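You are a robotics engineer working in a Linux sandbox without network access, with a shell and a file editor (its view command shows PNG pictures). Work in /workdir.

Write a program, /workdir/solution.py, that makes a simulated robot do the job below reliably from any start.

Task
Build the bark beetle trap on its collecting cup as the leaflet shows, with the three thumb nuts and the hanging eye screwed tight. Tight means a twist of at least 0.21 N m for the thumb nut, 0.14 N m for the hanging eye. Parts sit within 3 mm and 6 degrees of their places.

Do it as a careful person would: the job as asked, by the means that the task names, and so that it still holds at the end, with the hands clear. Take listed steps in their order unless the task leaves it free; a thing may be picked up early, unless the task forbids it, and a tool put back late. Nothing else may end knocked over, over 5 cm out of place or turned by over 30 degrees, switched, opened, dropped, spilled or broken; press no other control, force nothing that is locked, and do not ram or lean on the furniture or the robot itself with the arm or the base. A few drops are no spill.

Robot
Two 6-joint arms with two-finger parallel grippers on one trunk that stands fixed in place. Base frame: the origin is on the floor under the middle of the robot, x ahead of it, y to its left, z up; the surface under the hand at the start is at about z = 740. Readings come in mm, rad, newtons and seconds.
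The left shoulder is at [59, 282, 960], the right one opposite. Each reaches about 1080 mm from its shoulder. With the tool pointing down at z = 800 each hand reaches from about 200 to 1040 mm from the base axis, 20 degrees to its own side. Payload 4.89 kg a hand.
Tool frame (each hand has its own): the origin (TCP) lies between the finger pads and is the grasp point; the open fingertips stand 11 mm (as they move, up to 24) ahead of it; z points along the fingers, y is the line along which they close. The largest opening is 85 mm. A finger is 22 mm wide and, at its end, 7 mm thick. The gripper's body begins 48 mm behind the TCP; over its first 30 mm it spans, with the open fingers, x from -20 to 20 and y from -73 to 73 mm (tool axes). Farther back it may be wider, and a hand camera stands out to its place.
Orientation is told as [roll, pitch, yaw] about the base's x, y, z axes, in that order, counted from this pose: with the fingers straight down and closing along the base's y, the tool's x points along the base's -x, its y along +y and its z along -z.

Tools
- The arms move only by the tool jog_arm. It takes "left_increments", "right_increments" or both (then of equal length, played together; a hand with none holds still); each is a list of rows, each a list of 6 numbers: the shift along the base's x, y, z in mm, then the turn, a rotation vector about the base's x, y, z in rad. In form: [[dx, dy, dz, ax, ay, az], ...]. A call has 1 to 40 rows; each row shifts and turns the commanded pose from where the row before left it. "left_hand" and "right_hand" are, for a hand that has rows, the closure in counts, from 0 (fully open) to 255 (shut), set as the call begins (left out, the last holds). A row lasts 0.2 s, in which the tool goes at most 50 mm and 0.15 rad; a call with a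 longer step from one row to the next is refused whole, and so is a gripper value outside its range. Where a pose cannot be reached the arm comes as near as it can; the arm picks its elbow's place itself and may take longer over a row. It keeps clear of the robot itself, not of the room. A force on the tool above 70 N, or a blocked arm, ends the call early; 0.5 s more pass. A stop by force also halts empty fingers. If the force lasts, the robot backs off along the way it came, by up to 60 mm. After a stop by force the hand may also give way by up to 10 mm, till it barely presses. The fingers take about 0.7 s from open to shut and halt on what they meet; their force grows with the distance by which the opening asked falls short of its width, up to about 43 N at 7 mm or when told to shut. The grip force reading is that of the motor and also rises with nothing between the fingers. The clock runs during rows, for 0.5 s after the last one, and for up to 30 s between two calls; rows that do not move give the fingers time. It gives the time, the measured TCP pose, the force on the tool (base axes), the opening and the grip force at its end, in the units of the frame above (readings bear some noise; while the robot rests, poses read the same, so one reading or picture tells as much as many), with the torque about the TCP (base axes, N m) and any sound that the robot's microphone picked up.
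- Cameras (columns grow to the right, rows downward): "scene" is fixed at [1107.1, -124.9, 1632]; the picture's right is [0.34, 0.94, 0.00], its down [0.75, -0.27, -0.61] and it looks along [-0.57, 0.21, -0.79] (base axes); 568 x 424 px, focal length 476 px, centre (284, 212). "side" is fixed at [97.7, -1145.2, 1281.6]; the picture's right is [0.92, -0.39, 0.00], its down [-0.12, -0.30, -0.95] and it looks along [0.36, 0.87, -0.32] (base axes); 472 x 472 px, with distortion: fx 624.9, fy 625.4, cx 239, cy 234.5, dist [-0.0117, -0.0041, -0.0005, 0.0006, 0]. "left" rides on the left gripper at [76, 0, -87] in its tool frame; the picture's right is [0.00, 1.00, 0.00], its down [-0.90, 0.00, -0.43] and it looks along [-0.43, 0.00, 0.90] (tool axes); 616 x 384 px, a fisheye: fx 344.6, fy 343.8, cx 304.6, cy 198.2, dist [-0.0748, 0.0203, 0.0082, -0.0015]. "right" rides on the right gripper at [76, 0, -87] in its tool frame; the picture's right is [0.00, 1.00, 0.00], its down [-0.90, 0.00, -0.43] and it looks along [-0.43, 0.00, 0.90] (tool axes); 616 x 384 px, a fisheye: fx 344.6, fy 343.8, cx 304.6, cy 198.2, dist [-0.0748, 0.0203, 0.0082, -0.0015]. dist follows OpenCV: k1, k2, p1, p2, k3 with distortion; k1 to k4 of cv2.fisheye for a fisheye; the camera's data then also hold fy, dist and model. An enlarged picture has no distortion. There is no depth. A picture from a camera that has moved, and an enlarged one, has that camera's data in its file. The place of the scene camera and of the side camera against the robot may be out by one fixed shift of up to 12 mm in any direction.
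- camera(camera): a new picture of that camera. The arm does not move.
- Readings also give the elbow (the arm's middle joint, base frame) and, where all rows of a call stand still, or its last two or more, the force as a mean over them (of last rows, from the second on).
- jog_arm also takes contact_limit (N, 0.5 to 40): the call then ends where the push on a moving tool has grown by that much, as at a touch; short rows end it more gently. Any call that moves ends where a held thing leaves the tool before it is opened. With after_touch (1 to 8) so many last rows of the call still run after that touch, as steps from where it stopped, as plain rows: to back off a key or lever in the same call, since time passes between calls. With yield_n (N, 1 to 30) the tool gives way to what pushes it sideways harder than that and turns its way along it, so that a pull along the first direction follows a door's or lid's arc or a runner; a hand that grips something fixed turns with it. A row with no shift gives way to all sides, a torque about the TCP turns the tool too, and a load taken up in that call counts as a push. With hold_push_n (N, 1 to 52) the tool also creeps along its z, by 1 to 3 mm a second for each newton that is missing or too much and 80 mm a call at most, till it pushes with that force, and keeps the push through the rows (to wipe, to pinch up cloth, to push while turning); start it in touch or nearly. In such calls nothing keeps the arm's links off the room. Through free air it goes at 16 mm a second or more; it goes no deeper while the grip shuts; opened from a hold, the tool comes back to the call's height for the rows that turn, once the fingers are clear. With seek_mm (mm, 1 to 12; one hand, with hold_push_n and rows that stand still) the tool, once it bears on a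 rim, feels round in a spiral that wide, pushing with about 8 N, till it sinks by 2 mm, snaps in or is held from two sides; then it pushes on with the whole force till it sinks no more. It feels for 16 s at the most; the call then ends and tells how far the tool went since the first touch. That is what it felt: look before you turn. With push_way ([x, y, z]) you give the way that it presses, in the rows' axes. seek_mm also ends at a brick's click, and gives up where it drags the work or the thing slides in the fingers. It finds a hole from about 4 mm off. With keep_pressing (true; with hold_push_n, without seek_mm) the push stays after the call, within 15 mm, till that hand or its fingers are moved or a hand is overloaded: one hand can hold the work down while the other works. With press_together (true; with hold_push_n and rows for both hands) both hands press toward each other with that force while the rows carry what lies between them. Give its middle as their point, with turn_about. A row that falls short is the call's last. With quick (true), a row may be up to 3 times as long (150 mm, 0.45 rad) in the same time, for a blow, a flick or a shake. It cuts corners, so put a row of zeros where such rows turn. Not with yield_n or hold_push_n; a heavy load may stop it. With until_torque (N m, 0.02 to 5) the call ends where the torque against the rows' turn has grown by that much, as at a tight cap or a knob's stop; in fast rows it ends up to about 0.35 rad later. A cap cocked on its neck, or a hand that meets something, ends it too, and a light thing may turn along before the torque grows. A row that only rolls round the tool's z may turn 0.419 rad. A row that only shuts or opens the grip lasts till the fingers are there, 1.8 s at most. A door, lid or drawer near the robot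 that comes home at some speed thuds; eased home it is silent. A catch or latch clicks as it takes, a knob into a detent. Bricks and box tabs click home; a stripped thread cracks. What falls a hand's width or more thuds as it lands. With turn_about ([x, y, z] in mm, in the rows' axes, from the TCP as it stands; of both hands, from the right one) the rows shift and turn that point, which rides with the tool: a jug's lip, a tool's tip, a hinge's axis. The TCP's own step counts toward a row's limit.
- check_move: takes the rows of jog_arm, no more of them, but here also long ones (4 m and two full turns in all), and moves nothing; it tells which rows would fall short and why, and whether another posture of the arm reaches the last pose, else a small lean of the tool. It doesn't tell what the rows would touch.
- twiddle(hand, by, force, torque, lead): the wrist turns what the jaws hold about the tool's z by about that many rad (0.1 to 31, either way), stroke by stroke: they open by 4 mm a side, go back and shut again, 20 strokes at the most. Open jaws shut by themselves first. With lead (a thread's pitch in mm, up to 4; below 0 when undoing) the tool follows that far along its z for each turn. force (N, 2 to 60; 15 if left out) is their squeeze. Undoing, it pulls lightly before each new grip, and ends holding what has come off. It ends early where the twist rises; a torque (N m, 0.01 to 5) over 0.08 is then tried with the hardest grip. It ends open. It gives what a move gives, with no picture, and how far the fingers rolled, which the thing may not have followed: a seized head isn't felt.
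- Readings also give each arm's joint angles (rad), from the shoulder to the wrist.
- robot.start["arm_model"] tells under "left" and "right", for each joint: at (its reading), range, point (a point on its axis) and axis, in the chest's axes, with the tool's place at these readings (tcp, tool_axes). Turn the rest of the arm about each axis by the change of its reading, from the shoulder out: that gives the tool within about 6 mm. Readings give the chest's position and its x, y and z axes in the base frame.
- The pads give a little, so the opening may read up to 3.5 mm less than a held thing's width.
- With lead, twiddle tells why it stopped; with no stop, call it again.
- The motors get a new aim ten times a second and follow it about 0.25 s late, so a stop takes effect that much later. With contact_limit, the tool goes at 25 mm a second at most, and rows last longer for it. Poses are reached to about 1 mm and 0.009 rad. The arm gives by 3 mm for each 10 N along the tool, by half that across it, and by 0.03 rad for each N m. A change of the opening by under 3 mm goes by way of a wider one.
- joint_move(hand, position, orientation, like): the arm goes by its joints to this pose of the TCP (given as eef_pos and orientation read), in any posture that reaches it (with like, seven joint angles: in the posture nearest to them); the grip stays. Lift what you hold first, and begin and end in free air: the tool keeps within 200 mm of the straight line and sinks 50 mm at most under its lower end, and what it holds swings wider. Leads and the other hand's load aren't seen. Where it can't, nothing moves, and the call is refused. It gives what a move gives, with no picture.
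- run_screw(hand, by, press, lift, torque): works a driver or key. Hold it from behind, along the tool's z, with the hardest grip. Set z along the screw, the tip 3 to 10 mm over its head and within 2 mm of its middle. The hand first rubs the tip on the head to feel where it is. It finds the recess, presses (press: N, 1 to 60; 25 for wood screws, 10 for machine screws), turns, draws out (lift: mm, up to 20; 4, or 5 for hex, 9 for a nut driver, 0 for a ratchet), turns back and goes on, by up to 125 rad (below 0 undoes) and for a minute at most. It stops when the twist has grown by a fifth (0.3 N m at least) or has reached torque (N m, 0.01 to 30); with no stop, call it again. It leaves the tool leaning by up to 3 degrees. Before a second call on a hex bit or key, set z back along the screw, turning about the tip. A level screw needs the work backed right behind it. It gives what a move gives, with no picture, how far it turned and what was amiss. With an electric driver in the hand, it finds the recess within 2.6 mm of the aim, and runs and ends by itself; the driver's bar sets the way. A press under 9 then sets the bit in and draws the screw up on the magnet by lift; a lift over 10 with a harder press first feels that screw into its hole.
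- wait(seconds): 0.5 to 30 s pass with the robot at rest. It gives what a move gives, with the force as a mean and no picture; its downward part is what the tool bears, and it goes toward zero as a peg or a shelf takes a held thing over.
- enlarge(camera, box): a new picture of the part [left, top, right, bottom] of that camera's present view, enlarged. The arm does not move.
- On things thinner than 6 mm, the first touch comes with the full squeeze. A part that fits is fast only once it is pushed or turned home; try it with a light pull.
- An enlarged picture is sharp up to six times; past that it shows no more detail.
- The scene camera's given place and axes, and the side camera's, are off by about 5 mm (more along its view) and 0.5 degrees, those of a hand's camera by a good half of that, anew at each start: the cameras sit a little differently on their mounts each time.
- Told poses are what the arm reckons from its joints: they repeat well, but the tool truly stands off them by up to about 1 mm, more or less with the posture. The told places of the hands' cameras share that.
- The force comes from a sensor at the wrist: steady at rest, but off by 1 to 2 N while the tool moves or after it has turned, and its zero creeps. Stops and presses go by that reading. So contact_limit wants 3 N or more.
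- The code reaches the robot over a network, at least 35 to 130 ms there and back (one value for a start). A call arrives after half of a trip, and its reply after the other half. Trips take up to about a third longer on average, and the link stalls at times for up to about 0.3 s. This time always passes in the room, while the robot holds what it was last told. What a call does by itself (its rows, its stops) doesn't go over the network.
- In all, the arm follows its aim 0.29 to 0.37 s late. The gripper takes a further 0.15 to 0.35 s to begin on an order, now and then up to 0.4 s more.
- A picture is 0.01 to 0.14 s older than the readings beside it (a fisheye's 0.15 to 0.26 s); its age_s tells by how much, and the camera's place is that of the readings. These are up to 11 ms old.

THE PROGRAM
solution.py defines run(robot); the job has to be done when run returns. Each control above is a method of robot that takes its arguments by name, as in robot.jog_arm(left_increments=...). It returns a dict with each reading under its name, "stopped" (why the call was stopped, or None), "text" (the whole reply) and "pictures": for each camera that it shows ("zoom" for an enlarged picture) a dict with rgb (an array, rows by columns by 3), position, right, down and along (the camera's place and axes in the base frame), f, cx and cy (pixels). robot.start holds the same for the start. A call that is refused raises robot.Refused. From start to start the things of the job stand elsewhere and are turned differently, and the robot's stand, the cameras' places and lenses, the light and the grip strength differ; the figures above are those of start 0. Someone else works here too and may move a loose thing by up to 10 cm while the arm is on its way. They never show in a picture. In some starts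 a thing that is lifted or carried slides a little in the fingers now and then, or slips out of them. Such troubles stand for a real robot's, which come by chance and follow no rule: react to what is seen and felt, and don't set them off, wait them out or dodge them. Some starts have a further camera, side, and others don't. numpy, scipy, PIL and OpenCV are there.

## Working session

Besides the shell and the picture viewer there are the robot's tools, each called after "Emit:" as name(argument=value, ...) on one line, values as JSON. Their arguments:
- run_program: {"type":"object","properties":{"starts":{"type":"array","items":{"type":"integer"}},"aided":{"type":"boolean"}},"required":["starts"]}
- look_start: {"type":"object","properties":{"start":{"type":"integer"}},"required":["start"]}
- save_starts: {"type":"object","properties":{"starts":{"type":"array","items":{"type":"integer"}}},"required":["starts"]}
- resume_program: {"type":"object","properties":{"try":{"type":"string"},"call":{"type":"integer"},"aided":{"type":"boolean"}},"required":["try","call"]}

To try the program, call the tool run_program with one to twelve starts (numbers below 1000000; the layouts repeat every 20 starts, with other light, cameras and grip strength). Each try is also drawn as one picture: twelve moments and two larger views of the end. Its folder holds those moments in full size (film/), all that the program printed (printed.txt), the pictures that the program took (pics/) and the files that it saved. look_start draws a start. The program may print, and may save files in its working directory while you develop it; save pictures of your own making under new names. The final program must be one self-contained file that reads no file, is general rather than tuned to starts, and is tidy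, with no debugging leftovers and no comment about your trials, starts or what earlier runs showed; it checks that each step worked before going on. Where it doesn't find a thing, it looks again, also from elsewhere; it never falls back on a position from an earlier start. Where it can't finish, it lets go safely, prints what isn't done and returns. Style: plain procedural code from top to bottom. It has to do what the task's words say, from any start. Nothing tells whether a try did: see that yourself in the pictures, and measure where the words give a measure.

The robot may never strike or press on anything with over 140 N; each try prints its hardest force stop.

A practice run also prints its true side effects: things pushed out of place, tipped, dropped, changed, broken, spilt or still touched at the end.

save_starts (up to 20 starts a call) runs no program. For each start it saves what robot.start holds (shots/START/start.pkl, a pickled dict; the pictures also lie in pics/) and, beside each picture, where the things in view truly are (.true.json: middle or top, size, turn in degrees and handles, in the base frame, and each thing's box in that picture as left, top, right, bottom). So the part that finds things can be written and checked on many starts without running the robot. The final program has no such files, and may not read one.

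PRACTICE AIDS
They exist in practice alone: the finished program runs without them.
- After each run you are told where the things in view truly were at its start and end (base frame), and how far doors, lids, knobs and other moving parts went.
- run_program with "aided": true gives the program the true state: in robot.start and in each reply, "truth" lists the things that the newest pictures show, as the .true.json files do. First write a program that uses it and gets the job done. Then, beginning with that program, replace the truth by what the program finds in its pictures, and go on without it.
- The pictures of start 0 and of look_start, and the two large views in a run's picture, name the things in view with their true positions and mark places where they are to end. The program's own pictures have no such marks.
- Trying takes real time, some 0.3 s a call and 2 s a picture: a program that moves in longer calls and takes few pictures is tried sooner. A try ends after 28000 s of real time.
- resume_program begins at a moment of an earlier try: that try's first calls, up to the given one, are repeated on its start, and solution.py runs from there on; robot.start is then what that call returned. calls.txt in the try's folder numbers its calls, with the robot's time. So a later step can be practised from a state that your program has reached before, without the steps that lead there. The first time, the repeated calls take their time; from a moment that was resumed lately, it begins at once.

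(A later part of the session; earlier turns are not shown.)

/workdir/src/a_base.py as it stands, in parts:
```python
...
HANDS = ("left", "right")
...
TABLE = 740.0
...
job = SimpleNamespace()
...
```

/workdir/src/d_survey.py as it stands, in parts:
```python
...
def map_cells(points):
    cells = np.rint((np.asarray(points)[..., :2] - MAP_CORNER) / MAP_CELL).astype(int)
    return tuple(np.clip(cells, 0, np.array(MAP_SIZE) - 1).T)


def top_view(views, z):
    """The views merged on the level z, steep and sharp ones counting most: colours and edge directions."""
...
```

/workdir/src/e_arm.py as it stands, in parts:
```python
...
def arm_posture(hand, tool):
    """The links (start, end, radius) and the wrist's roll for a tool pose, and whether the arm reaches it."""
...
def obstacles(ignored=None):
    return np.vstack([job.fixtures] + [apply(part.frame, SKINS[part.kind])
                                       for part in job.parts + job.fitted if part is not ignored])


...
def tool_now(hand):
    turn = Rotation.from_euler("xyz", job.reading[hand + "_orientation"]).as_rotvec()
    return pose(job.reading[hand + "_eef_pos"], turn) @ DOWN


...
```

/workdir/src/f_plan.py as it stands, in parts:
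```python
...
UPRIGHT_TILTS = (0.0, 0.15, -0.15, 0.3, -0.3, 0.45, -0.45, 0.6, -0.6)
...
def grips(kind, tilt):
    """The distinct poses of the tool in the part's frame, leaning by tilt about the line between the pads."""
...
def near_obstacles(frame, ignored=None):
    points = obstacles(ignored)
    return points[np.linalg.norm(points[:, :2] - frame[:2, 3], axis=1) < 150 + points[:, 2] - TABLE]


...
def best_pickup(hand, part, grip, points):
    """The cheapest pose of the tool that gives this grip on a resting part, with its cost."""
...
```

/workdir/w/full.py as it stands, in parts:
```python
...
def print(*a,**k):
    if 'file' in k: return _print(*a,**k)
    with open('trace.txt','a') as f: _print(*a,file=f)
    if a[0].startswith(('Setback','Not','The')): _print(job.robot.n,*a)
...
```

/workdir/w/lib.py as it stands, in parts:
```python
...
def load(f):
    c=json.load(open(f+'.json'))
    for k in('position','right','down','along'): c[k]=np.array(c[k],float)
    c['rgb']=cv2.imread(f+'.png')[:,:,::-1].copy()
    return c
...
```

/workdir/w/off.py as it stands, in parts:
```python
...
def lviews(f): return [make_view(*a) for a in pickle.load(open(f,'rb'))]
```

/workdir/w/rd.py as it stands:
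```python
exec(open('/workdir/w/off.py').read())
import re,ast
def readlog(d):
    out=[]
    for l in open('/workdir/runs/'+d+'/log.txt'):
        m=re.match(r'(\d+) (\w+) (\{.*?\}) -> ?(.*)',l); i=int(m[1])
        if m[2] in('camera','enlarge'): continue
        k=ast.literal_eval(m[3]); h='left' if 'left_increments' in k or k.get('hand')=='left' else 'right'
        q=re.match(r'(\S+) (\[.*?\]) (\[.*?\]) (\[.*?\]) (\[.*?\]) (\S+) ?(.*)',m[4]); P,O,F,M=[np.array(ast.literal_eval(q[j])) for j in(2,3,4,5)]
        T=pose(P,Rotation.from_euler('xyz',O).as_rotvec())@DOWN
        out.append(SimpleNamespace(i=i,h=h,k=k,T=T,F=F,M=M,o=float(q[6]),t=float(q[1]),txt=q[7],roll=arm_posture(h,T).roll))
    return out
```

```bash
cd /workdir && cat > w/t.py <<'E'
exec(open('/workdir/w/rd.py').read())
for f in sorted(glob.glob('shots/*/start.pkl'))[:5]:
    s=pickle.load(open(f,'rb')); job.reading=s
    print([(round(arm_posture(h,tool_now(h)).roll,3),s[h+'_joint angles'][-1],np.round(s['arm_model'][h]['axis'][-1],2).tolist()) for h in HANDS])
print(s['arm_model']['left'])
E
python3 w/t.py;  python3 w/l.py 022_start45 384 492 | grep -v ' o42 ' | grep -v '1x.0 0 0|-0.04' | cut -c1-150
```

```text
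[(np.float64(-0.003), 0.002, [0.0, -0.0, 1.0]), (np.float64(-0.067), -0.066, [0.0, -0.0, -1.0])]
[(np.float64(-0.037), 0.037, [0.0, 0.0, 1.0]), (np.float64(0.114), 0.115, [-0.0, 0.0, -1.0])]
[(np.float64(-0.28), 0.279, [-0.0, 0.0, 1.0]), (np.float64(-0.155), -0.154, [0.0, -0.0, -1.0])]
[(np.float64(-0.175), 0.175, [0.0, 0.0, 1.0]), (np.float64(-0.062), -0.063, [-0.0, -0.0, -1.0])]
[(np.float64(-0.371), 0.372, [-0.0, -0.0, 1.0]), (np.float64(-0.211), -0.209, [-0.0, -0.0, -1.0])]
{'at': [0.37158, 0.24487, 0.0, 1.58842, 1.83539, 1.57429, 0.37176], 'range': [[-2.96706, 2.96706], [-1.65806, 1.95477], [0.0, 0.0], [0.03491, 2.86234], [-1.15192, 4.76475], [-2.96706, 2.96706], [-3.05433, 3.05433]], 'point': [[60.0, 420.0, 0.0], [9.9, 291.4, 0.0], [9.9, 291.4, 0.0], [153.4, 376.1, 412.3], [506.2, 238.6, 310.6], [460.1, 120.3, 310.6], [553.6, 84.2, 210.9]], 'axis': [[0.0, 0.0, -1.0], [0.3631, 0.9318, 0.0], [0.0, 0.0, 0.0], [0.3631, 0.9318, 0.0], [-0.3631, -0.9318, 0.0], [0.9318, -0.3631, 0.0023], [-0.0034, -0.0025, 1.0]], 'slides': [False, False, False, False, False, False, False], 'tcp': [554.1, 84.6, 68.8], 'tool_axes': [[-1.0, -0.0002, -0.0034], [-0.0002, 1.0, 0.0025], [0.0034, 0.0025, -1.0]]}
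384 pic measure_trap .95 [ .03 -.02 .01 . . -.07]
385 R 2x[-10 -13 -9|-0.13]  > 679.9 36.2 1031.2 | -.01 .00 .70 F -4 11 -3 M -1.37 -.78 -.21 o 25.9  
386 R 12x[-1 0 -17|-0.00]  co4.0 > 679.1 36.7 1017.1 | -.01 .00 .70 F -0 -1 0 M .06 -.06 .00 o 25.9 row 11 : the force on the tool changed by as much 
387 pic g .88 [-.12 -.04 .27 -1.57 -3.42 -.03] | g .89 [-.19 -.04 .36 -1.88 -5.07 -.27]
388 R 13x[0 -0 0|-1.50]  un0.1 > 679.1 36.7 1017.0 | -.00 .00 -.02 F 1 -4 2 M .43 .31 .05 o 25.9 row 7 : the torque grew by the amount asked; 
389 R 1x[0 0 0|0.00] o40 > 679.2 36.7 1017.0 | -.00 .00 -.02 F 2 -4 1 M .43 .36 .07 o 40.4  
390 R 3x[0 0 68|0.00]  > 679.0 36.6 1085.4 | -.00 .00 -.02 F 2 -3 1 M .39 .36 .06 o 40.4  
391 pic confirm_seat .96 [ -.08 .35 -.44 -3.4 -5.66 248.14]
393 R 3x[0 0 -56|-0.00]  > 679.1 38.0 1028.9 | -.01 -.01 -.07 F 2 -4 1 M .43 .37 .08 o 42.4  
395 pic centre_on .93 [ .04 .38 .18 2.35 2.03 178.92]
396 R 6x[1 -1 -12|0.00]  co6.0 > 679.4 36.7 1016.8 | -.00 .00 3.07 F 0 1 0 M -.13 -.01 .01 o 42.4  
397 R 16x[0 0 -1|-5.51] o24 un0.08 > 679.0 36.7 1016.6 | -.01 .00 1.64 F 1 -3 1 M .35 .37 .02 o 25.9 row 7 : the torque grew by the amount asked; 
399 pic centre_on .91 [ -.22 -.1 -.47 1.02 -.24 132.02]
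400 R 2x[0 0 -1|0.00]  co6.0 > 679.2 36.7 1015.8 | -.00 .00 -3.07 F 0 -0 0 M .02 .02 -.01 o 41.5  
401 R 16x[0 0 -1|-5.65] o24 un0.08 > 679.3 36.8 1015.5 | .00 .00 1.53 F 1 -4 1 M .46 .24 .03 o 25.9 row 7 : the torque grew by the amount asked; 
403 pic centre_on .91 [ .27 .05 .11 -.45 -.28 151.97]
404 R 2x[0 0 0|-0.00]  co6.0 > 679.4 36.7 1015.6 | .00 .00 3.10 F 0 -0 0 M .02 -.01 .00 o 41.5  
405 R 16x[0 0 -1|-5.54] o24 un0.08 > 679.3 36.6 1015.3 | .00 .00 1.51 F 1 -2 0 M .26 .20 .02 o 25.9 row 7 : the torque grew by the amount asked; 
407 pic centre_on .92 [ .03 .07 -.38 1.92 -1.34 14.8 ]
408 R 2x[0 0 0|0.00]  co6.0 > 679.4 36.5 1015.5 | .00 .00 3.08 F 0 0 -0 M -.02 .02 -.01 o 41.5  
409 R 16x[0 0 -1|-5.52] o24 un0.08 > 679.3 36.5 1015.4 | .00 .00 1.78 F 1 -2 0 M .30 .19 .03 o 25.9 row 6 : the torque grew by the amount asked; 
411 pic centre_on .91 [ -.17 .01 -.19 1.74 .83 146.97]
412 R 2x[-0 0 -0|-0.00]  co6.0 > 679.4 36.5 1015.5 | .00 .00 -2.93 F 0 0 0 M -.01 .02 .00 o 41.5  
413 R 17x[0 0 -1|-5.79] o24 un0.08 > 679.1 36.5 1015.1 | -.00 .00 1.52 F 1 -2 2 M .31 .21 .03 o 25.9 row 8 : the torque grew by the amount asked; 
415 pic centre_on .94 [ .09 -.21 -.19 .12 -.51 141.87]
416 R 2x[0 0 -0|0.00]  co6.0 > 679.3 36.5 1015.4 | .00 .00 3.10 F -0 -0 -0 M .01 -.01 .00 o 41.5  
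417 R 16x[0 0 -1|-5.54] o24 un0.08 > 679.1 36.5 1015.1 | -.00 .00 1.77 F 1 -2 1 M .29 .12 .02 o 25.9 row 6 : the torque grew by the amount asked; 
419 pic centre_on .92 [ -.14 .17 -.4 1.28 -.11 152.41]
420 R 2x[0 0 -1|-0.00]  co6.0 > 679.1 36.4 1014.1 | .00 .00 -2.95 F 0 0 0 M -.04 .00 .01 o 41.5  
421 R 17x[0 0 -1|-5.78] o24 un0.08 > 679.0 36.5 1013.9 | -.00 .00 1.55 F 1 -3 2 M .37 .27 .04 o 25.9 row 8 : the torque grew by the amount asked; 
423 pic centre_on .92 [ -.02 -.23 -.47 -.09 -.94 143.47]
424 R 2x[0 0 0|-0.00]  co6.0 > 679.0 36.5 1014.2 | -.00 .00 3.13 F 0 -0 -0 M .01 .02 .00 o 41.5  
425 R 16x[0 0 -1|-5.57] o24 un0.08 > 678.9 36.5 1013.9 | -.01 -.00 1.62 F 1 -3 1 M .34 .17 .03 o 25.9 row 7 : the torque grew by the amount asked; 
427 pic centre_on .93 [ .02 .09 -.09 .94 -.53 149.89]
428 R 2x[0 0 0|-0.00]  co6.0 > 678.9 36.6 1014.1 | -.00 .00 -3.09 F 0 0 0 M -.02 .01 .00 o 41.5  
429 R 16x[0 0 -1|-5.63] o24 un0.08 > 678.9 36.7 1013.7 | -.01 -.00 1.43 F 1 -3 2 M .34 .22 .06 o 25.9 row 8 : the torque grew by the amount asked; 
431 pic centre_on .91 [ .17 -.01 -.38 1.46 -1.22 143.18]
432 R 2x[0 0 0|-0.00]  co6.0 > 679.1 36.5 1013.7 | -.00 .00 3.01 F -0 0 -0 M -.01 -.02 .00 o 41.5  
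433 R 16x[0 0 -1|-5.45] o24 un0.08 > 679.1 36.5 1013.5 | -.00 -.00 1.73 F 1 -2 -0 M .28 .18 .00 o 25.9 row 6 : the torque grew by the amount asked; 
435 pic centre_on .92 [ -.16 -.17 -.11 .6 .79 144.06]
436 R 2x[-0 -0 0|-0.00]  co6.0 > 679.4 36.5 1013.8 | .00 -.00 -2.99 F -0 0 0 M .00 -.04 -.01 o 41.5  
437 R 16x[0 0 -1|-5.73] o24 un0.08 > 679.1 36.1 1013.6 | -.00 -.00 1.68 F 2 -2 1 M .22 .15 .03 o 25.9 row 7 : the torque grew by the amount asked; 
439 pic centre_on .93 [ .01 .06 -.36 .85 .82 126.47]
440 R 2x[0 0 -0|-0.00]  co6.0 > 679.3 36.1 1013.7 | .00 -.00 -3.03 F -0 0 -0 M -.01 -.03 .00 o 41.5  
441 R 16x[0 0 -1|-5.69] o24 un0.08 > 679.1 36.3 1013.5 | -.01 -.00 1.83 F 1 -2 2 M .28 .14 .02 o 25.9 row 7 : the torque grew by the amount asked; 
443 pic centre_on .91 [ -.12 .18 .28 .17 .17 137.97]
444 R 2x[0 0 -0|-0.00]  co6.0 > 678.9 36.3 1013.7 | .00 .00 -2.89 F 0 -0 -0 M .03 .01 .00 o 41.5  
445 R 17x[0 0 -1|-5.84] o24 un0.08 > 679.3 36.2 1013.4 | .00 .00 1.88 F 0 -2 1 M .21 .18 .01 o 25.9 row 7 : the torque grew by the amount asked; 
447 pic centre_on .92 [ .25 -.07 -.72 .2 -1.46 134.71]
448 R 2x[0 0 -0|-0.00]  co6.0 > 679.4 36.2 1013.6 | .00 .00 2.93 F 0 -0 0 M .01 .00 .00 o 41.5  
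449 R 16x[0 0 -1|-5.37] o24 un0.08 > 679.1 36.2 1012.4 | .00 .00 1.70 F 1 -3 1 M .34 .14 .02 o 27.6 row 6 : the torque grew by the amount asked; 
451 pic centre_on .92 [ -.2 .01 -.03 1.74 -.16 13.22]
452 R 2x[0 0 0|-0.00]  co6.0 > 679.2 36.2 1012.6 | .00 .00 -3.02 F 0 0 -0 M -.02 .02 .00 o 42.4  
453 R 16x[0 0 -1|-5.70] o24 un0.08 > 679.1 36.4 1012.4 | .00 .00 1.69 F 1 -3 1 M .34 .20 .02 o 27.6 row 7 : the torque grew by the amount asked; 
455 pic centre_on .91 [ -.07 .03 -.36 .98 .24 15.92]
456 R 2x[-0 0 0|0.00]  co6.0 > 679.2 36.4 1012.6 | .00 .00 -3.02 F -0 0 0 M -.01 -.02 .00 o 42.4  
457 R 3x[0 0 -0|-0.02] o0 > 679.2 36.6 1012.6 | .00 .00 -3.04 F -0 0 -0 M .00 -.03 .02 o 27.6  
463 pic centre_on .94 [ .12 -.02 .17 1.71 -.49 147.27]
464 R 2x[0 0 0|-0.00]  co6.0 > 679.2 36.6 1012.6 | .00 .00 3.06 F -0 -0 0 M .03 -.02 .00 o 42.0  
465 R 16x[0 0 -1|-5.50] o24 un0.08 > 679.1 36.1 1011.8 | -.00 .00 1.48 F 1 -3 1 M .42 .22 .03 o 25.9 row 7 : the torque grew by the amount asked; 
467 pic centre_on .91 [ .04 -.26 -.21 .75 -.37 -123.2 ]
468 R 2x[0 0 1|-0.00]  co6.0 > 679.1 36.1 1011.9 | .00 .00 3.05 F -0 -0 0 M .03 -.01 .00 o 41.5  
469 R 3x[0 0 -0|-0.02] o0 > 679.2 36.4 1011.9 | .00 .00 3.03 F -0 -0 0 M .07 -.01 .02 o 25.9  
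475 pic centre_on .92 [ .02 .1 -.11 -1.03 -1.01 -121.68]
476 R 2x[0 0 0|0.00]  co6.0 > 679.2 36.4 1012.1 | .00 .00 -2.92 F 0 -0 0 M .03 .02 .00 o 42.4  
477 R 29x[0 0 -1|-5.81] o24 un0.08 > 679.1 36.5 1011.8 | -.00 .00 1.63 F 0 -3 1 M .29 .10 .02 o 27.6 row 11 : the torque grew by the amount asked; 
479 pic centre_on .92 [ -.06 .07 -.3 -1.47 -.3 -122.05] | ## Setback: the thumb nut does not run down its thread. | ## Setback: the right arm did not 
480 R 2x[0 0 0|-0.00]  co6.0 > 679.2 36.4 1012.0 | .00 .00 -3.09 F -0 -0 -0 M .03 -.06 -.01 o 42.4  
481 R 3x[0 0 -0|-0.02] o0 > 679.1 36.5 1012.0 | .00 .00 -3.10 F -0 0 -0 M .05 -.04 .03 o 27.6  
486 R 6x[0 0 73|0.00]  > 680.4 35.9 1057.9 | -.01 .01 3.00 F -0 -0 -0 M .05 -.06 .01 o 0.0 row 5 : the held thing left the tool; 
487 R 2x[0 0 27|0.00]  > 679.3 36.1 1085.8 | -.01 .01 3.00 F 0 -1 0 M .08 .00 -.01 o 0.0  
489 R 3x[0 0 -60|-0.00]  > 679.2 35.9 1031.4 | .00 .01 3.03 F -0 -2 14 M -.39 .03 .01 o 43.9  
490 R 2x[0 0 -6|0.00]  > 679.3 33.9 1029.8 | .01 .02 3.03 F -2 -7 21 M -.58 .13 .00 o 46.0  
491 R 2x[-0 3 -5|-0.00]  > 679.9 34.0 1028.9 | .00 .00 3.02 F -1 -13 30 M -.80 .17 .06 o 48.4  
492 R 3x[0 0 56|0.00]  > 679.2 39.1 1070.0 | -.01 -.01 3.03 F -0 -0 -0 M .06 -.06 .00 o 42.4  
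```

```bash
cd /workdir && python3 w/l.py 022_start57 603 624 | cut -c1-190; echo; python3 w/l.py 022_start57 703 742 | cut -c1-130 | grep -v pic; grep found runs/022_start57/trace.txt | head -3
```

```text
603 R 6x[0 0 75|0.00]  > 471.3 7.6 1085.1 | .01 -.00 2.63 F 0 -0 0 M .08 .01 -.01 o 41.6  ## install nut call 603 real 3960
604 R 8x[220 10 0|-0.35] o85 > 691.0 16.9 1084.8 | .01 -.15 2.27 F 0 -0 0 M .02 .04 .02 o 85.2  
605 R 10x[0 0 -235|0.00]  > 691.3 17.4 850.0 | .01 -.15 2.27 F 1 -1 0 M .09 .10 .02 o 85.2  
606 pic locate .94 [ -.54 .83 -.84 5.14 1.21 107.19]
607 R 2x[0 0 0|-0.07] o40 > 691.1 17.5 850.0 | .01 -.16 2.20 F 1 -0 0 M .05 .12 .02 o 39.6  
608 R 3x[1 0 -62|0.00]  > 691.6 17.8 787.8 | .01 -.16 2.20 F 1 -0 0 M .04 .08 .02 o 39.6  
609 R 8x[0 -0 -16|0.00]  co5.0 > 691.8 18.0 771.4 | .01 -.16 2.20 F -0 -0 0 M .08 -.07 .00 o 39.6  
610 R 1x[0 0 0|0.00] o0 > 691.8 18.0 771.4 | .01 -.16 2.20 F -1 -1 -0 M .09 -.07 -.01 o 28.0  
611 R 12x[0 0 314|0.00]  > 691.4 18.1 1084.1 | .01 -.16 2.20 F 0 -0 -1 M .00 .02 -.01 o 28.0  
612 R 18x[-274 139 0|-1.15]  > 417.5 157.3 1084.7 | .01 -.16 1.05 F 1 -2 -0 M .33 .10 .05 o 28.0  
613 R 10x[0 0 -243|0.00]  > 417.2 157.3 841.7 | .01 -.16 1.05 F 0 -2 0 M .31 .02 .04 o 28.0  
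614 pic g .91 [ .02 -.09 -.16 1.58 2.97 -3.89] | g .92 [ .02 -.09 -.16 1.59 2.91 -3.72] | ## Setback: the right arm did not get where it was sent (stopped in row 5 (right hand): the arm was 
615 R 6x[-0 0 -60|-0.00]  > 421.1 160.8 818.6 | .01 -.18 1.05 F 0 -2 -0 M .29 .02 .03 o 28.0 the right forearm leant on something, up to 64 N hardest press of base, trunk or arm so far: 59 N
616 R 11x[0 0 266|0.00]  > 421.0 160.1 1082.6 | .01 -.18 1.05 F 0 -2 -1 M .30 .02 .02 o 28.0 the right forearm leant on something, up to 16 N hardest press of base, trunk or arm so far: 59 N
617 R 18x[271 -143 0|1.15]  > 690.5 17.6 1083.3 | .01 -.16 2.20 F -1 0 -1 M .01 -.11 -.03 o 28.0 hardest press of base, trunk or arm so far: 59 N stops so far: 1 
618 R 10x[0 0 -244|0.00]  > 690.7 18.0 839.6 | .01 -.16 2.20 F -0 -0 -0 M .07 -.09 .00 o 28.0 hardest press of base, trunk or arm so far: 59 N stops so far: 1 
619 pic g .87 [-.04 -. .07 .13 .24 .85] | g .87 [-.13 . .18 .77 -.93 1.55]
620 R 6x[0 -0 -60|0.00]  > 691.0 17.9 779.4 | .01 -.16 2.20 F -1 -0 -1 M .02 -.08 -.01 o 28.0 hardest press of base, trunk or arm so far: 59 N stops so far: 1 
621 R 12x[0 0 -13|0.00]  co3.0 > 691.2 18.3 771.3 | .01 -.16 2.20 F 0 0 1 M -.05 .00 -.01 o 28.0 hardest press of base, trunk or arm so far: 59 N stops so far: 1  row 10 : the force on the t
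622 R 1x[0 0 0|0.00] o40 > 691.2 18.3 771.3 | .01 -.16 2.20 F 0 0 -0 M -.05 .00 .00 o 40.0 hardest press of base, trunk or arm so far: 59 N stops so far: 1 
623 R 12x[0 0 314|0.00]  > 690.7 17.9 1084.9 | .01 -.16 2.20 F 0 0 -0 M .00 .05 -.02 o 40.0 hardest press of base, trunk or arm so far: 59 N stops so far: 1 ## install nut call 623 real 4043
624 R 2x[-0 -0 0|0.00] o85 > 691.2 17.6 1085.0 | .00 -.15 2.20 F 0 -0 -0 M .02 .02 -.01 o 85.2 hardest press of base, trunk or arm so far: 59 N stops so far: 1 

703 R 12x[0 0 313|0.00]  > 691.6 16.5 1085.0 | .01 -.17 2.19 F -0 -0 -1 M .04 -.02 -.03 o 40.0 hardest press of base, trunk or arm
704 R 2x[-0 -0 0|-0.00] o85 > 692.4 16.3 1085.1 | -.00 -.17 2.19 F 0 -0 -1 M .06 .00 -.01 o 85.2 hardest press of base, trunk or a
705 R 10x[0 0 -235|-0.00]  > 692.1 16.2 849.7 | -.00 -.17 2.19 F 0 -0 -0 M .02 .00 .00 o 85.2 hardest press of base, trunk or arm 
707 R 2x[-1 1 0|-0.00] o40 > 690.9 16.4 849.7 | -.00 -.17 2.19 F -0 0 -0 M .00 -.04 -.02 o 40.0 hardest press of base, trunk or ar
708 R 3x[1 1 -62|0.00]  > 691.7 17.3 788.4 | -.00 -.17 2.19 F 0 -0 0 M .04 .01 -.01 o 40.0 hardest press of base, trunk or arm so 
709 R 8x[0 -0 -17|-0.00]  co5.0 > 691.9 17.2 771.6 | -.00 -.17 2.19 F -1 0 -0 M -.05 -.08 .00 o 40.0 hardest press of base, trunk 
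710 R 1x[0 0 0|0.00] o0 > 691.9 17.1 771.5 | -.00 -.17 2.19 F -0 0 -0 M -.03 -.01 -.01 o 28.0 hardest press of base, trunk or arm 
711 R 12x[0 0 314|0.00]  > 692.2 16.6 1084.1 | -.00 -.17 2.19 F -0 -0 -1 M .04 -.06 -.03 o 28.0 hardest press of base, trunk or ar
712 R 18x[-275 140 0|-1.13]  > 416.2 156.3 1084.6 | -.00 -.17 1.05 F 1 -2 -0 M .26 .18 .06 o 28.0 hardest press of base, trunk or 
713 R 10x[0 -0 -243|0.00]  > 416.2 156.2 842.0 | -.00 -.17 1.06 F 0 -2 -0 M .31 .06 .06 o 28.0 hardest press of base, trunk or arm
715 R 6x[-0 -0 -60|-0.00]  > 416.8 156.3 781.9 | -.01 -.18 1.06 F 1 -1 -0 M .20 .09 .04 o 28.0 the right forearm leant on somethin
716 R 12x[0 0 -13|0.00]  co3.0 > 416.6 156.5 771.6 | -.01 -.18 1.06 F 0 0 0 M .04 .02 .01 o 28.0 the right forearm leant on someth
717 R 1x[0 0 0|0.00] o40 > 416.6 156.4 771.6 | -.01 -.18 1.06 F -0 -0 0 M .02 -.02 .01 o 40.0 hardest press of base, trunk or arm 
718 R 12x[0 0 313|0.00]  > 416.2 155.8 1084.3 | -.01 -.18 1.06 F -0 0 -1 M .02 -.07 -.03 o 40.0 hardest press of base, trunk or ar
719 R 18x[53 -656 15|-1.05]  > 470.9 -500.5 1099.5 | .00 .00 .00 F 1 -1 0 M .21 .08 .00 o 40.0 hardest press of base, trunk or arm
720 L 17x[-50 -340 -15|0.35] o85 > 419.3 160.5 1083.8 | .00 .00 .35 F 1 -0 -2 M .01 .14 .00 o 84.8 hardest press of base, trunk or
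721 L 10x[0 0 -235|-0.00]  > 419.4 160.2 849.4 | .00 .00 .35 F 1 -1 -3 M .08 .15 .01 o 84.8 hardest press of base, trunk or arm so
723 L 2x[-2 -0 0|0.00] o40 > 418.3 160.5 849.5 | .00 -.00 .36 F 1 -1 -3 M .08 .12 .00 o 40.0 hardest press of base, trunk or arm s
724 L 3x[0 -1 -62|-0.00]  > 417.7 159.2 786.8 | .00 -.00 .36 F 1 -1 -3 M .07 .15 .01 o 40.0 hardest press of base, trunk or arm so
725 L 7x[1 0 -16|-0.00]  co5.0 > 418.7 159.7 771.3 | .00 -.00 .36 F 0 -0 0 M .08 .03 .00 o 40.0 hardest press of base, trunk or ar
726 L 1x[0 0 0|0.00] o0 > 418.7 159.7 771.3 | .00 -.00 .36 F -0 -0 0 M .07 -.01 .00 o 28.0 hardest press of base, trunk or arm so 
727 L 12x[0 0 313|0.00]  > 418.2 159.8 1084.0 | .00 -.00 .36 F -0 -0 -1 M .05 .00 -.01 o 28.0 hardest press of base, trunk or arm 
728 L 10x[189 -159 0|-0.87]  > 607.8 1.0 1083.3 | -.00 .00 -.52 F -2 2 2 M -.20 -.23 -.02 o 28.0 hardest press of base, trunk or a
729 L 3x[0 0 -46|0.00]  > 607.9 1.3 1038.4 | -.00 .00 -.52 F -2 1 2 M -.13 -.26 .00 o 28.0 hardest press of base, trunk or arm so 
733 L 3x[-15 7 -8|-0.17]  > 592.6 7.5 1029.6 | .01 .00 -.69 F -2 1 2 M -.10 -.24 .01 o 28.0 hardest press of base, trunk or arm so
734 L 12x[0 1 -17|0.00]  co4.0 > 593.5 7.6 1017.2 | .01 -.00 -.68 F 2 -1 0 M -.14 -.02 .00 o 27.6 hardest press of base, trunk or 
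736 L 13x[-1 0 -0|-1.50]  un0.1 > 592.2 8.1 1017.3 | .01 .00 -2.18 F -1 0 2 M -.14 -.38 -.02 o 27.6 hardest press of base, trunk o
737 L 1x[0 0 0|0.00] o40 > 591.8 8.5 1017.3 | .01 .00 -2.18 F -2 1 3 M -.14 -.36 -.02 o 40.0 hardest press of base, trunk or arm s
738 L 3x[0 0 68|0.00]  > 591.9 8.4 1085.4 | .01 .00 -2.18 F -2 1 2 M -.17 -.37 -.01 o 40.0 hardest press of base, trunk or arm so 
740 L 2x[1 -0 0|-0.01] o42 > 592.7 8.1 1085.2 | .00 -.01 -2.19 F -2 1 2 M -.17 -.34 -.02 o 42.0 hardest press of base, trunk or ar
741 L 3x[0 0 -56|0.00]  > 593.2 7.6 1028.9 | .00 -.01 -2.19 F -2 2 3 M -.22 -.36 -.01 o 42.0 hardest press of base, trunk or arm s
742 L 4x[0 0 0|1.05] o42 > 593.3 7.7 1029.2 | -.01 .00 -1.15 F -1 0 1 M -.02 -.19 -.01 o 42.0 hardest press of base, trunk or arm 
found cup(530,41)0.59
found sieve(507,-293)0.83 holder(513,-143)0.75 roof(695,443)0.73 funnel(504,525)0.70 funnel(489,340)0.69 funnel(686,276)0.67 short(626,-97)0.93 short(538,-407)0.93 long(594,-322)0.93 short(729,110)0.92 short(704,-314)0.92 short(664,126)0.89 long(429,14)0.88 long(407,-65)0.87 vial(586,-389)0.85 nut(423,-246)0.77 nut(631,-384)0.75 nut(689,20)0.70 short~(488,-408)0.60 eye(411,-138)0.59
```

View /workdir/runs/022_start57/film.png

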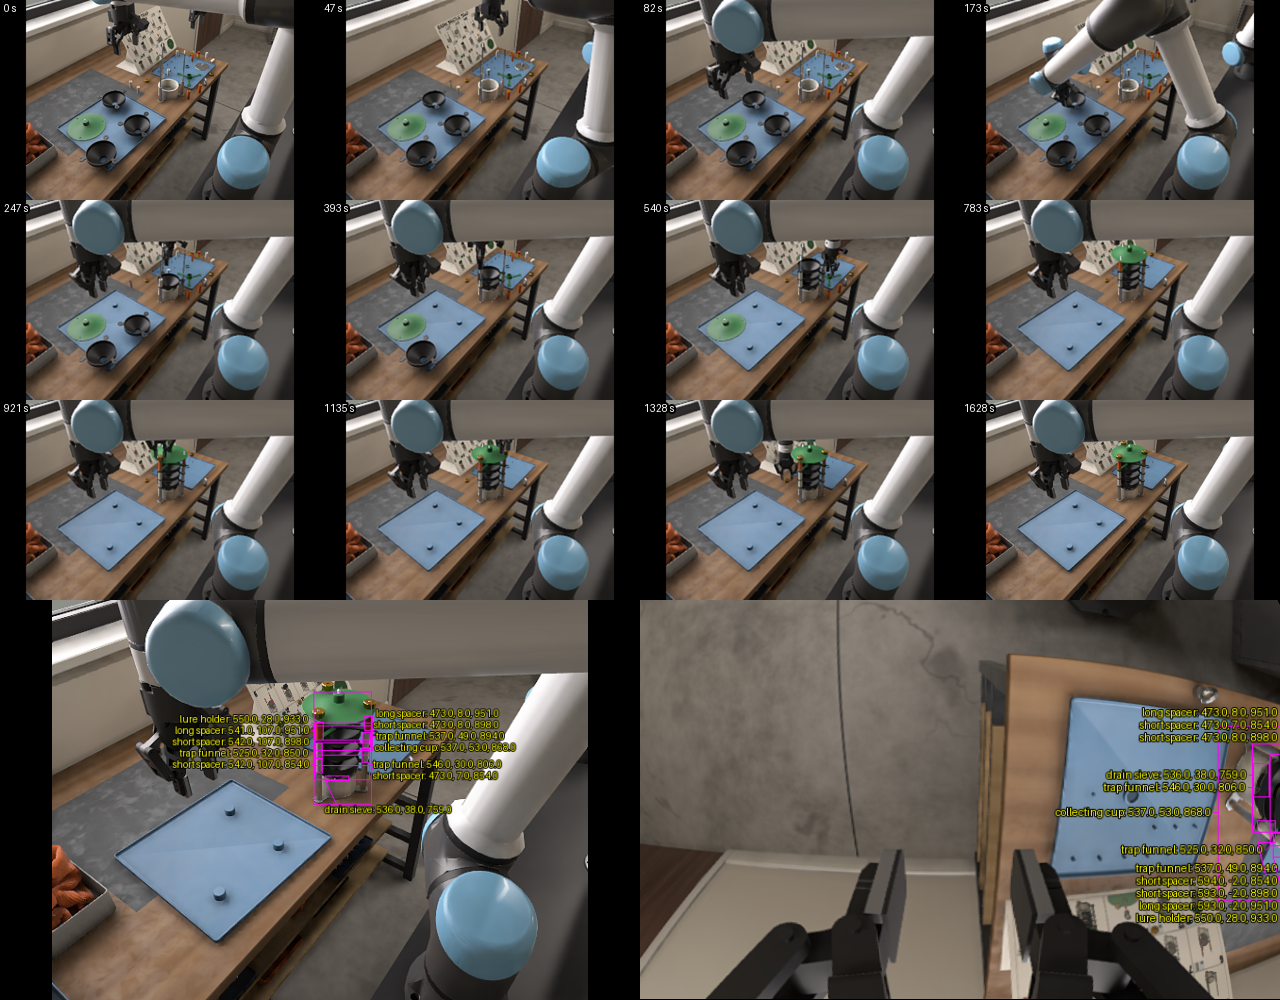

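```bash
cd /workdir && cat >> w/rd.py <<'E'
def ck(d,i):
    vars(job).update(pickle.load(open(f'/workdir/runs/{d}/ck{i}.pkl','rb')))
E
cat > w/t.py <<'E'
exec(open('/workdir/w/rd.py').read())
ck('022_start57',18); L={r.i:r for r in readlog('022_start57')}
P=obstacles()
print(job.cup.frame[:3,3],[ (p.kind,p.frame[:3,3]) for p in job.fitted[-3:]])
for i in (613,615,635,655,715,716,609):
    r=L[i]; print(i,r.T[:3,3],r.txt[:200])
    for a,b,rad in arm_posture('right',r.T).links:
        sh=np.clip((P-a)@(b-a)/((b-a)**2).sum(),0,1); d=np.linalg.norm(P-a-np.outer(sh,b-a),axis=1); j=d.argmin(); print('   ',a,b,d[j].round(1),P[j],sh[j].round(2))
E
python3 w/t.py; grep -A3 "fit731" runs/022_start57/trace.txt | head -3; ls runs/022_start57/film
```

```text
[532.61  42.41 737.45] [('roof', array([533.37,  43.14, 973.45])), ('nut', array([533.15, 113.15, 977.23])), ('nut', array([471.2 ,   7.85, 978.75]))]
613 [417.2 157.3 841.7] right joints allow a turn about the tool's z of: [3.316, -2.793]
    [ 407.7   129.06 1082.07] [ 324.94   44.11 1063.82] 125.5 [462.31  87.93 976.53] 0.06
    [ 331.83   51.19 1065.34] [ 437.13  -51.39 1065.34] 87.8 [460.42  -1.08 994.75] 0.87
    [ 422.81  -37.43 1065.34] [ 214.03 -251.75 1318.62] 87.9 [460.42  -1.08 994.75] 0.0
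615 [421.1 160.8 818.6] right joints allow a turn about the tool's z of: [3.316, -2.793] the right forearm leant on something, up to 64 N hardest press of base, trunk or arm so far: 59 N stops so far: 1 stopped in row 5 (rig
    [ 407.85  129.46 1058.4 ] [ 325.38   44.76 1037.77] 106.6 [462.31  87.93 976.53] 0.05
    [ 332.25   51.82 1039.49] [ 437.58  -50.73 1039.49] 68.2 [460.42  -1.08 994.75] 0.88
    [ 423.25  -36.78 1039.49] [ 224.44 -240.97 1308.64] 68.2 [460.42  -1.08 994.75] 0.0
635 [420.4 161.8 819.9] right joints allow a turn about the tool's z of: [3.316, -2.793] the right forearm leant on something, up to 97 N hardest press of base, trunk or arm so far: 92 N stops so far: 2 stopped in row 5 (rig
    [ 407.19  134.04 1060.15] [ 325.07   48.71 1040.78] 109.9 [462.31  87.93 976.53] 0.07
    [ 331.91   55.82 1042.39] [ 437.82  -46.12 1042.39] 67.7 [460.42  -1.08 994.75] 0.9
    [ 423.41  -32.25 1042.39] [ 223.7  -239.73 1308.35] 67.9 [460.42  -1.08 994.75] 0.0
655 [424.2 160.4 822. ] right joints allow a turn about the tool's z of: [3.316, -2.793] the right forearm leant on something, up to 65 N hardest press of base, trunk or arm so far: 92 N stops so far: 3 stopped in row 5 (rig
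    [ 410.83  134.94 1062.49] [ 328.35   49.79 1043.9 ] 110.1 [462.31  87.93 976.53] 0.09
    [ 335.22   56.88 1045.45] [ 440.82  -45.39 1045.45] 68.1 [460.42  -1.08 994.75] 0.89
    [ 426.45  -31.47 1045.45] [ 224.2  -240.3  1308.41] 68.2 [460.42  -1.08 994.75] 0.0
715 [416.8 156.3 781.9] right joints allow a turn about the tool's z of: [3.316, -2.793] the right forearm leant on something, up to 47 N hardest press of base, trunk or arm so far: 92 N stops so far: 5
    [ 400.59  126.09 1021.67] [ 318.59   41.1  1000.41] 85.5 [462.31  87.93 976.53] 0.0
    [ 325.42   48.18 1002.18] [ 431.21  -53.88 1002.18] 58.8 [460.42  -1.08 994.75] 0.89
    [ 416.82  -40.   1002.18] [ 236.14 -227.26 1295.36] 58.9 [460.42  -1.08 994.75] 0.0
716 [416.6 156.5 771.6] right joints allow a turn about the tool's z of: [3.316, -2.793] the right forearm leant on something, up to 4 N hardest press of base, trunk or arm so far: 92 N stops so far: 5 stopped in row 11 (rig
    [ 400.39  126.3  1011.37] [318.43  41.27 990.11] 80.7 [462.31  87.93 976.53] 0.0
    [325.26  48.35 991.88] [431.09 -53.67 991.88] 58.3 [460.42  -1.08 994.75] 0.9
    [416.69 -39.79 991.88] [ 240.37 -222.69 1290.41] 58.5 [460.42  -1.08 994.75] 0.0
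609 [691.8  18.  771.4] right joints allow a turn about the tool's z of: [4.887, -1.222]
    [ 725.11   -9.06 1009.77] [ 613.84  -53.65 1015.23] 57.1 [588.47 -20.26 976.47] 1.0
    [ 623.11  -49.93 1014.77] [ 677.8  -186.38 1014.77] 59.4 [593.58 -15.43 976.44] 0.0
    [ 670.36 -167.82 1014.77] [ 364.34 -290.46 1226.85] 171.7 [577.12 -28.56 976.53] 0.02
  fit731_231_<genexpr> 0.75 [-0.65 -0.14  0.22  0.12 -3.12  4.59]
  fit731_232_<genexpr> 0.75 [-0.67 -0.14  0.23  0.13 -3.04  4.61]
  fit732_233_measure_trap 0.64 [-0.41  0.02 -0.01 -0.   -0.   -0.45]
00_0s.png
01_47s.png
02_82s.png
03_173s.png
04_247s.png
05_393s.png
06_540s.png
07_783s.png
08_921s.png
09_1135s.png
10_1328s.png
11_1628s.png
```

```bash
cd /workdir && grep found runs/022_start41/trace.txt | cut -c1-500; python3 w/l.py 022_start41 650 674 | cut -c1-150; cat > w/t.py <<'E'
exec(open('/workdir/w/rd.py').read())
d='022_start41'; ck(d,19)
print(job.cup.frame[:3,3],[(p.kind,p.frame[:3,3]) for p in job.parts])
V=lviews(sorted(glob.glob(f'runs/{d}/views*'))[0]); top=top_view(V,TABLE+7); im=np.uint8(top.colour[...,::-1]).copy()
im[job.bare]=im[job.bare]*.7+(0,70,0)
for p in job.fixtures:
    if p[2]<800: cv2.circle(im,tuple(map(int,map_cells(p)[::-1])),1,(0,0,255))
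for p in job.parts: cv2.circle(im,tuple(map(int,map_cells(p.frame[:3,3])[::-1])),20,(255,0,255))
cv2.imwrite('w/a.png',im[::-1,::-1])
e=[p for p in job.parts if p.kind=='eye'][0]; print(e.frame)
for tilt in UPRIGHT_TILTS:
    print(tilt,[round(best_pickup(h,e,g,near_obstacles(e.frame,e))[0],1) for h in HANDS for g in grips('eye',tilt)])
E
python3 w/t.py
```

```text
found cup(542,-2)0.51
found sieve(494,-358)0.78 holder(513,-193)0.77 funnel(686,205)0.74 roof(688,374)0.72 funnel(481,395)0.65 funnel(461,202)0.64 short(752,-260)0.95 short(703,-357)0.95 short(695,-252)0.93 short(806,67)0.91 long(635,-87)0.90 short(429,-274)0.88 short(577,-449)0.87 long(668,-414)0.87 vial(674,-18)0.85 long(420,-22)0.84 nut(726,-451)0.72 nut(654,-459)0.71 nut(701,-64)0.67 eye(746,-352)0.57
found eye(746,-353)0.54
found eye(746,-352)0.43
found eye(746,-353)0.33
found
found eye(682,609)0.36
650 pic 
651 pic 
652 pic 
653 pic 
654 L 15x[242 184 0|1.56] o85 > 683.7 610.7 1084.8 | -.00 -.00 1.57 F 0 6 -2 M -.83 -.13 -.10 o 85.1  
655 L 10x[0 0 -235|0.00]  > 683.7 610.1 849.2 | -.00 -.00 1.57 F 0 7 -1 M -.97 -.10 -.08 o 85.1  
656 pic locate .53 [ -.83 -.51 -.58 1.68 32.98 -27.3 ] | ## Setback: the fingers met something beside the hanging eye.
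657 L 2x[-0 -13 0|0.00] o21 > 683.8 597.6 849.8 | .03 -.00 1.57 F -0 6 -2 M -.93 -.16 -.06 o 21.2  
658 L 2x[-2 -1 -31|-0.00]  > 682.4 596.7 822.9 | .03 -.00 1.57 F -1 6 10 M -.99 .08 -.05 o 21.6  
659 L 13x[0 -0 -38|-0.00]  co5.0 > 682.3 596.7 823.2 | .03 -.00 1.57 F 1 -0 1 M .07 .07 -.02 o 21.2 row 4 : the force on the tool changed by as much a
660 L 2x[0 0 2|0.00]  > 681.7 595.8 824.2 | .03 -.00 1.57 F 0 0 -0 M -.03 .04 -.01 o 21.2  
661 L 11x[0 0 260|0.00]  > 681.8 596.5 1084.1 | .03 -.00 1.57 F 0 1 -1 M -.16 .02 .00 o 21.2  ## install eye call 661 real 3939
662 L 8x[-0 -11 0|-0.02] o85 > 681.4 584.8 1083.8 | .04 -.45 1.55 F 0 -0 -0 M .02 .06 .00 o 85.1  
663 L 10x[0 0 -235|-0.00]  > 681.8 585.3 848.6 | .04 -.45 1.55 F 0 1 -0 M -.11 .00 -.01 o 85.1  
664 pic locate .40 [ -3.81 -1.27 -1.96 11.05 -53.62 63.13] | ## Setback: the fingers did not shut on the hanging eye. | ## Not done: hanging eye.
665 L 10x[0 0 235|0.00]  > 681.1 584.8 1084.1 | .04 -.45 1.55 F 1 1 0 M -.15 .16 .06 o 85.1  
666 L 34x[-11 33 0|-2.94] o21 > 669.5 619.6 1084.1 | .06 -.44 -1.50 F 1 -6 0 M .88 .29 .16 o 21.2  
667 L 10x[0 0 -235|-0.00]  > 669.6 618.9 848.7 | .06 -.44 -1.50 F 2 -7 1 M 1.01 .37 .13 o 21.2  
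668 L 2x[1 0 -32|-0.00]  > 671.0 619.6 817.2 | .05 -.44 -1.50 F 1 -8 0 M 1.02 .31 .16 o 21.2  
669 L 13x[-0 -1 -36|-0.00]  co5.0 > 670.9 618.7 780.8 | .06 -.44 -1.50 F 0 1 0 M -.10 .02 -.01 o 21.2  
670 L 1x[0 0 0|0.00] o0 > 670.7 618.9 780.9 | .04 -.44 -1.50 F 0 0 1 M -.02 .74 .00 o 3.2  
671 L 1x[0 0 0|0.00] o21 > 670.5 618.9 780.9 | .06 -.45 -1.50 F 0 0 0 M -.01 .02 .00 o 20.9  
672 L 12x[0 0 303|0.00]  > 670.4 618.3 1084.2 | .06 -.45 -1.50 F -0 1 -0 M -.15 -.03 -.02 o 20.9  
673 L 19x[-202 -119 15|1.44]  > 468.9 499.9 1099.2 | .00 -.00 .00 F -1 4 0 M -.60 -.19 -.09 o 20.9  
674 R 17x[30 -445 15|-0.01]  > 469.4 -500.6 1101.9 | .00 .01 -.00 F -5 -2 -3 M .29 -.64 -.13 o 85.1  
[542.31   2.58 738.55] [('cup', array([542.31,   2.58, 738.55])), ('eye', array([ 745.53, -352.05,  740.  ]))]
[[   0.16   -0.99    0.    745.53]
 [   0.99    0.16    0.   -352.05]
 [   0.      0.      1.    740.  ]
 [   0.      0.      0.      1.  ]]
0.0 [np.float64(inf), np.float64(inf)]
0.15 [np.float64(inf), np.float64(inf)]
-0.15 [np.float64(inf), np.float64(inf)]
0.3 [np.float64(inf), np.float64(inf)]
-0.3 [np.float64(inf), np.float64(inf)]
0.45 [np.float64(inf), np.float64(inf)]
-0.45 [np.float64(inf), np.float64(inf)]
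0.6 [np.float64(inf), np.float64(inf)]
-0.6 [np.float64(inf), np.float64(inf)]
```

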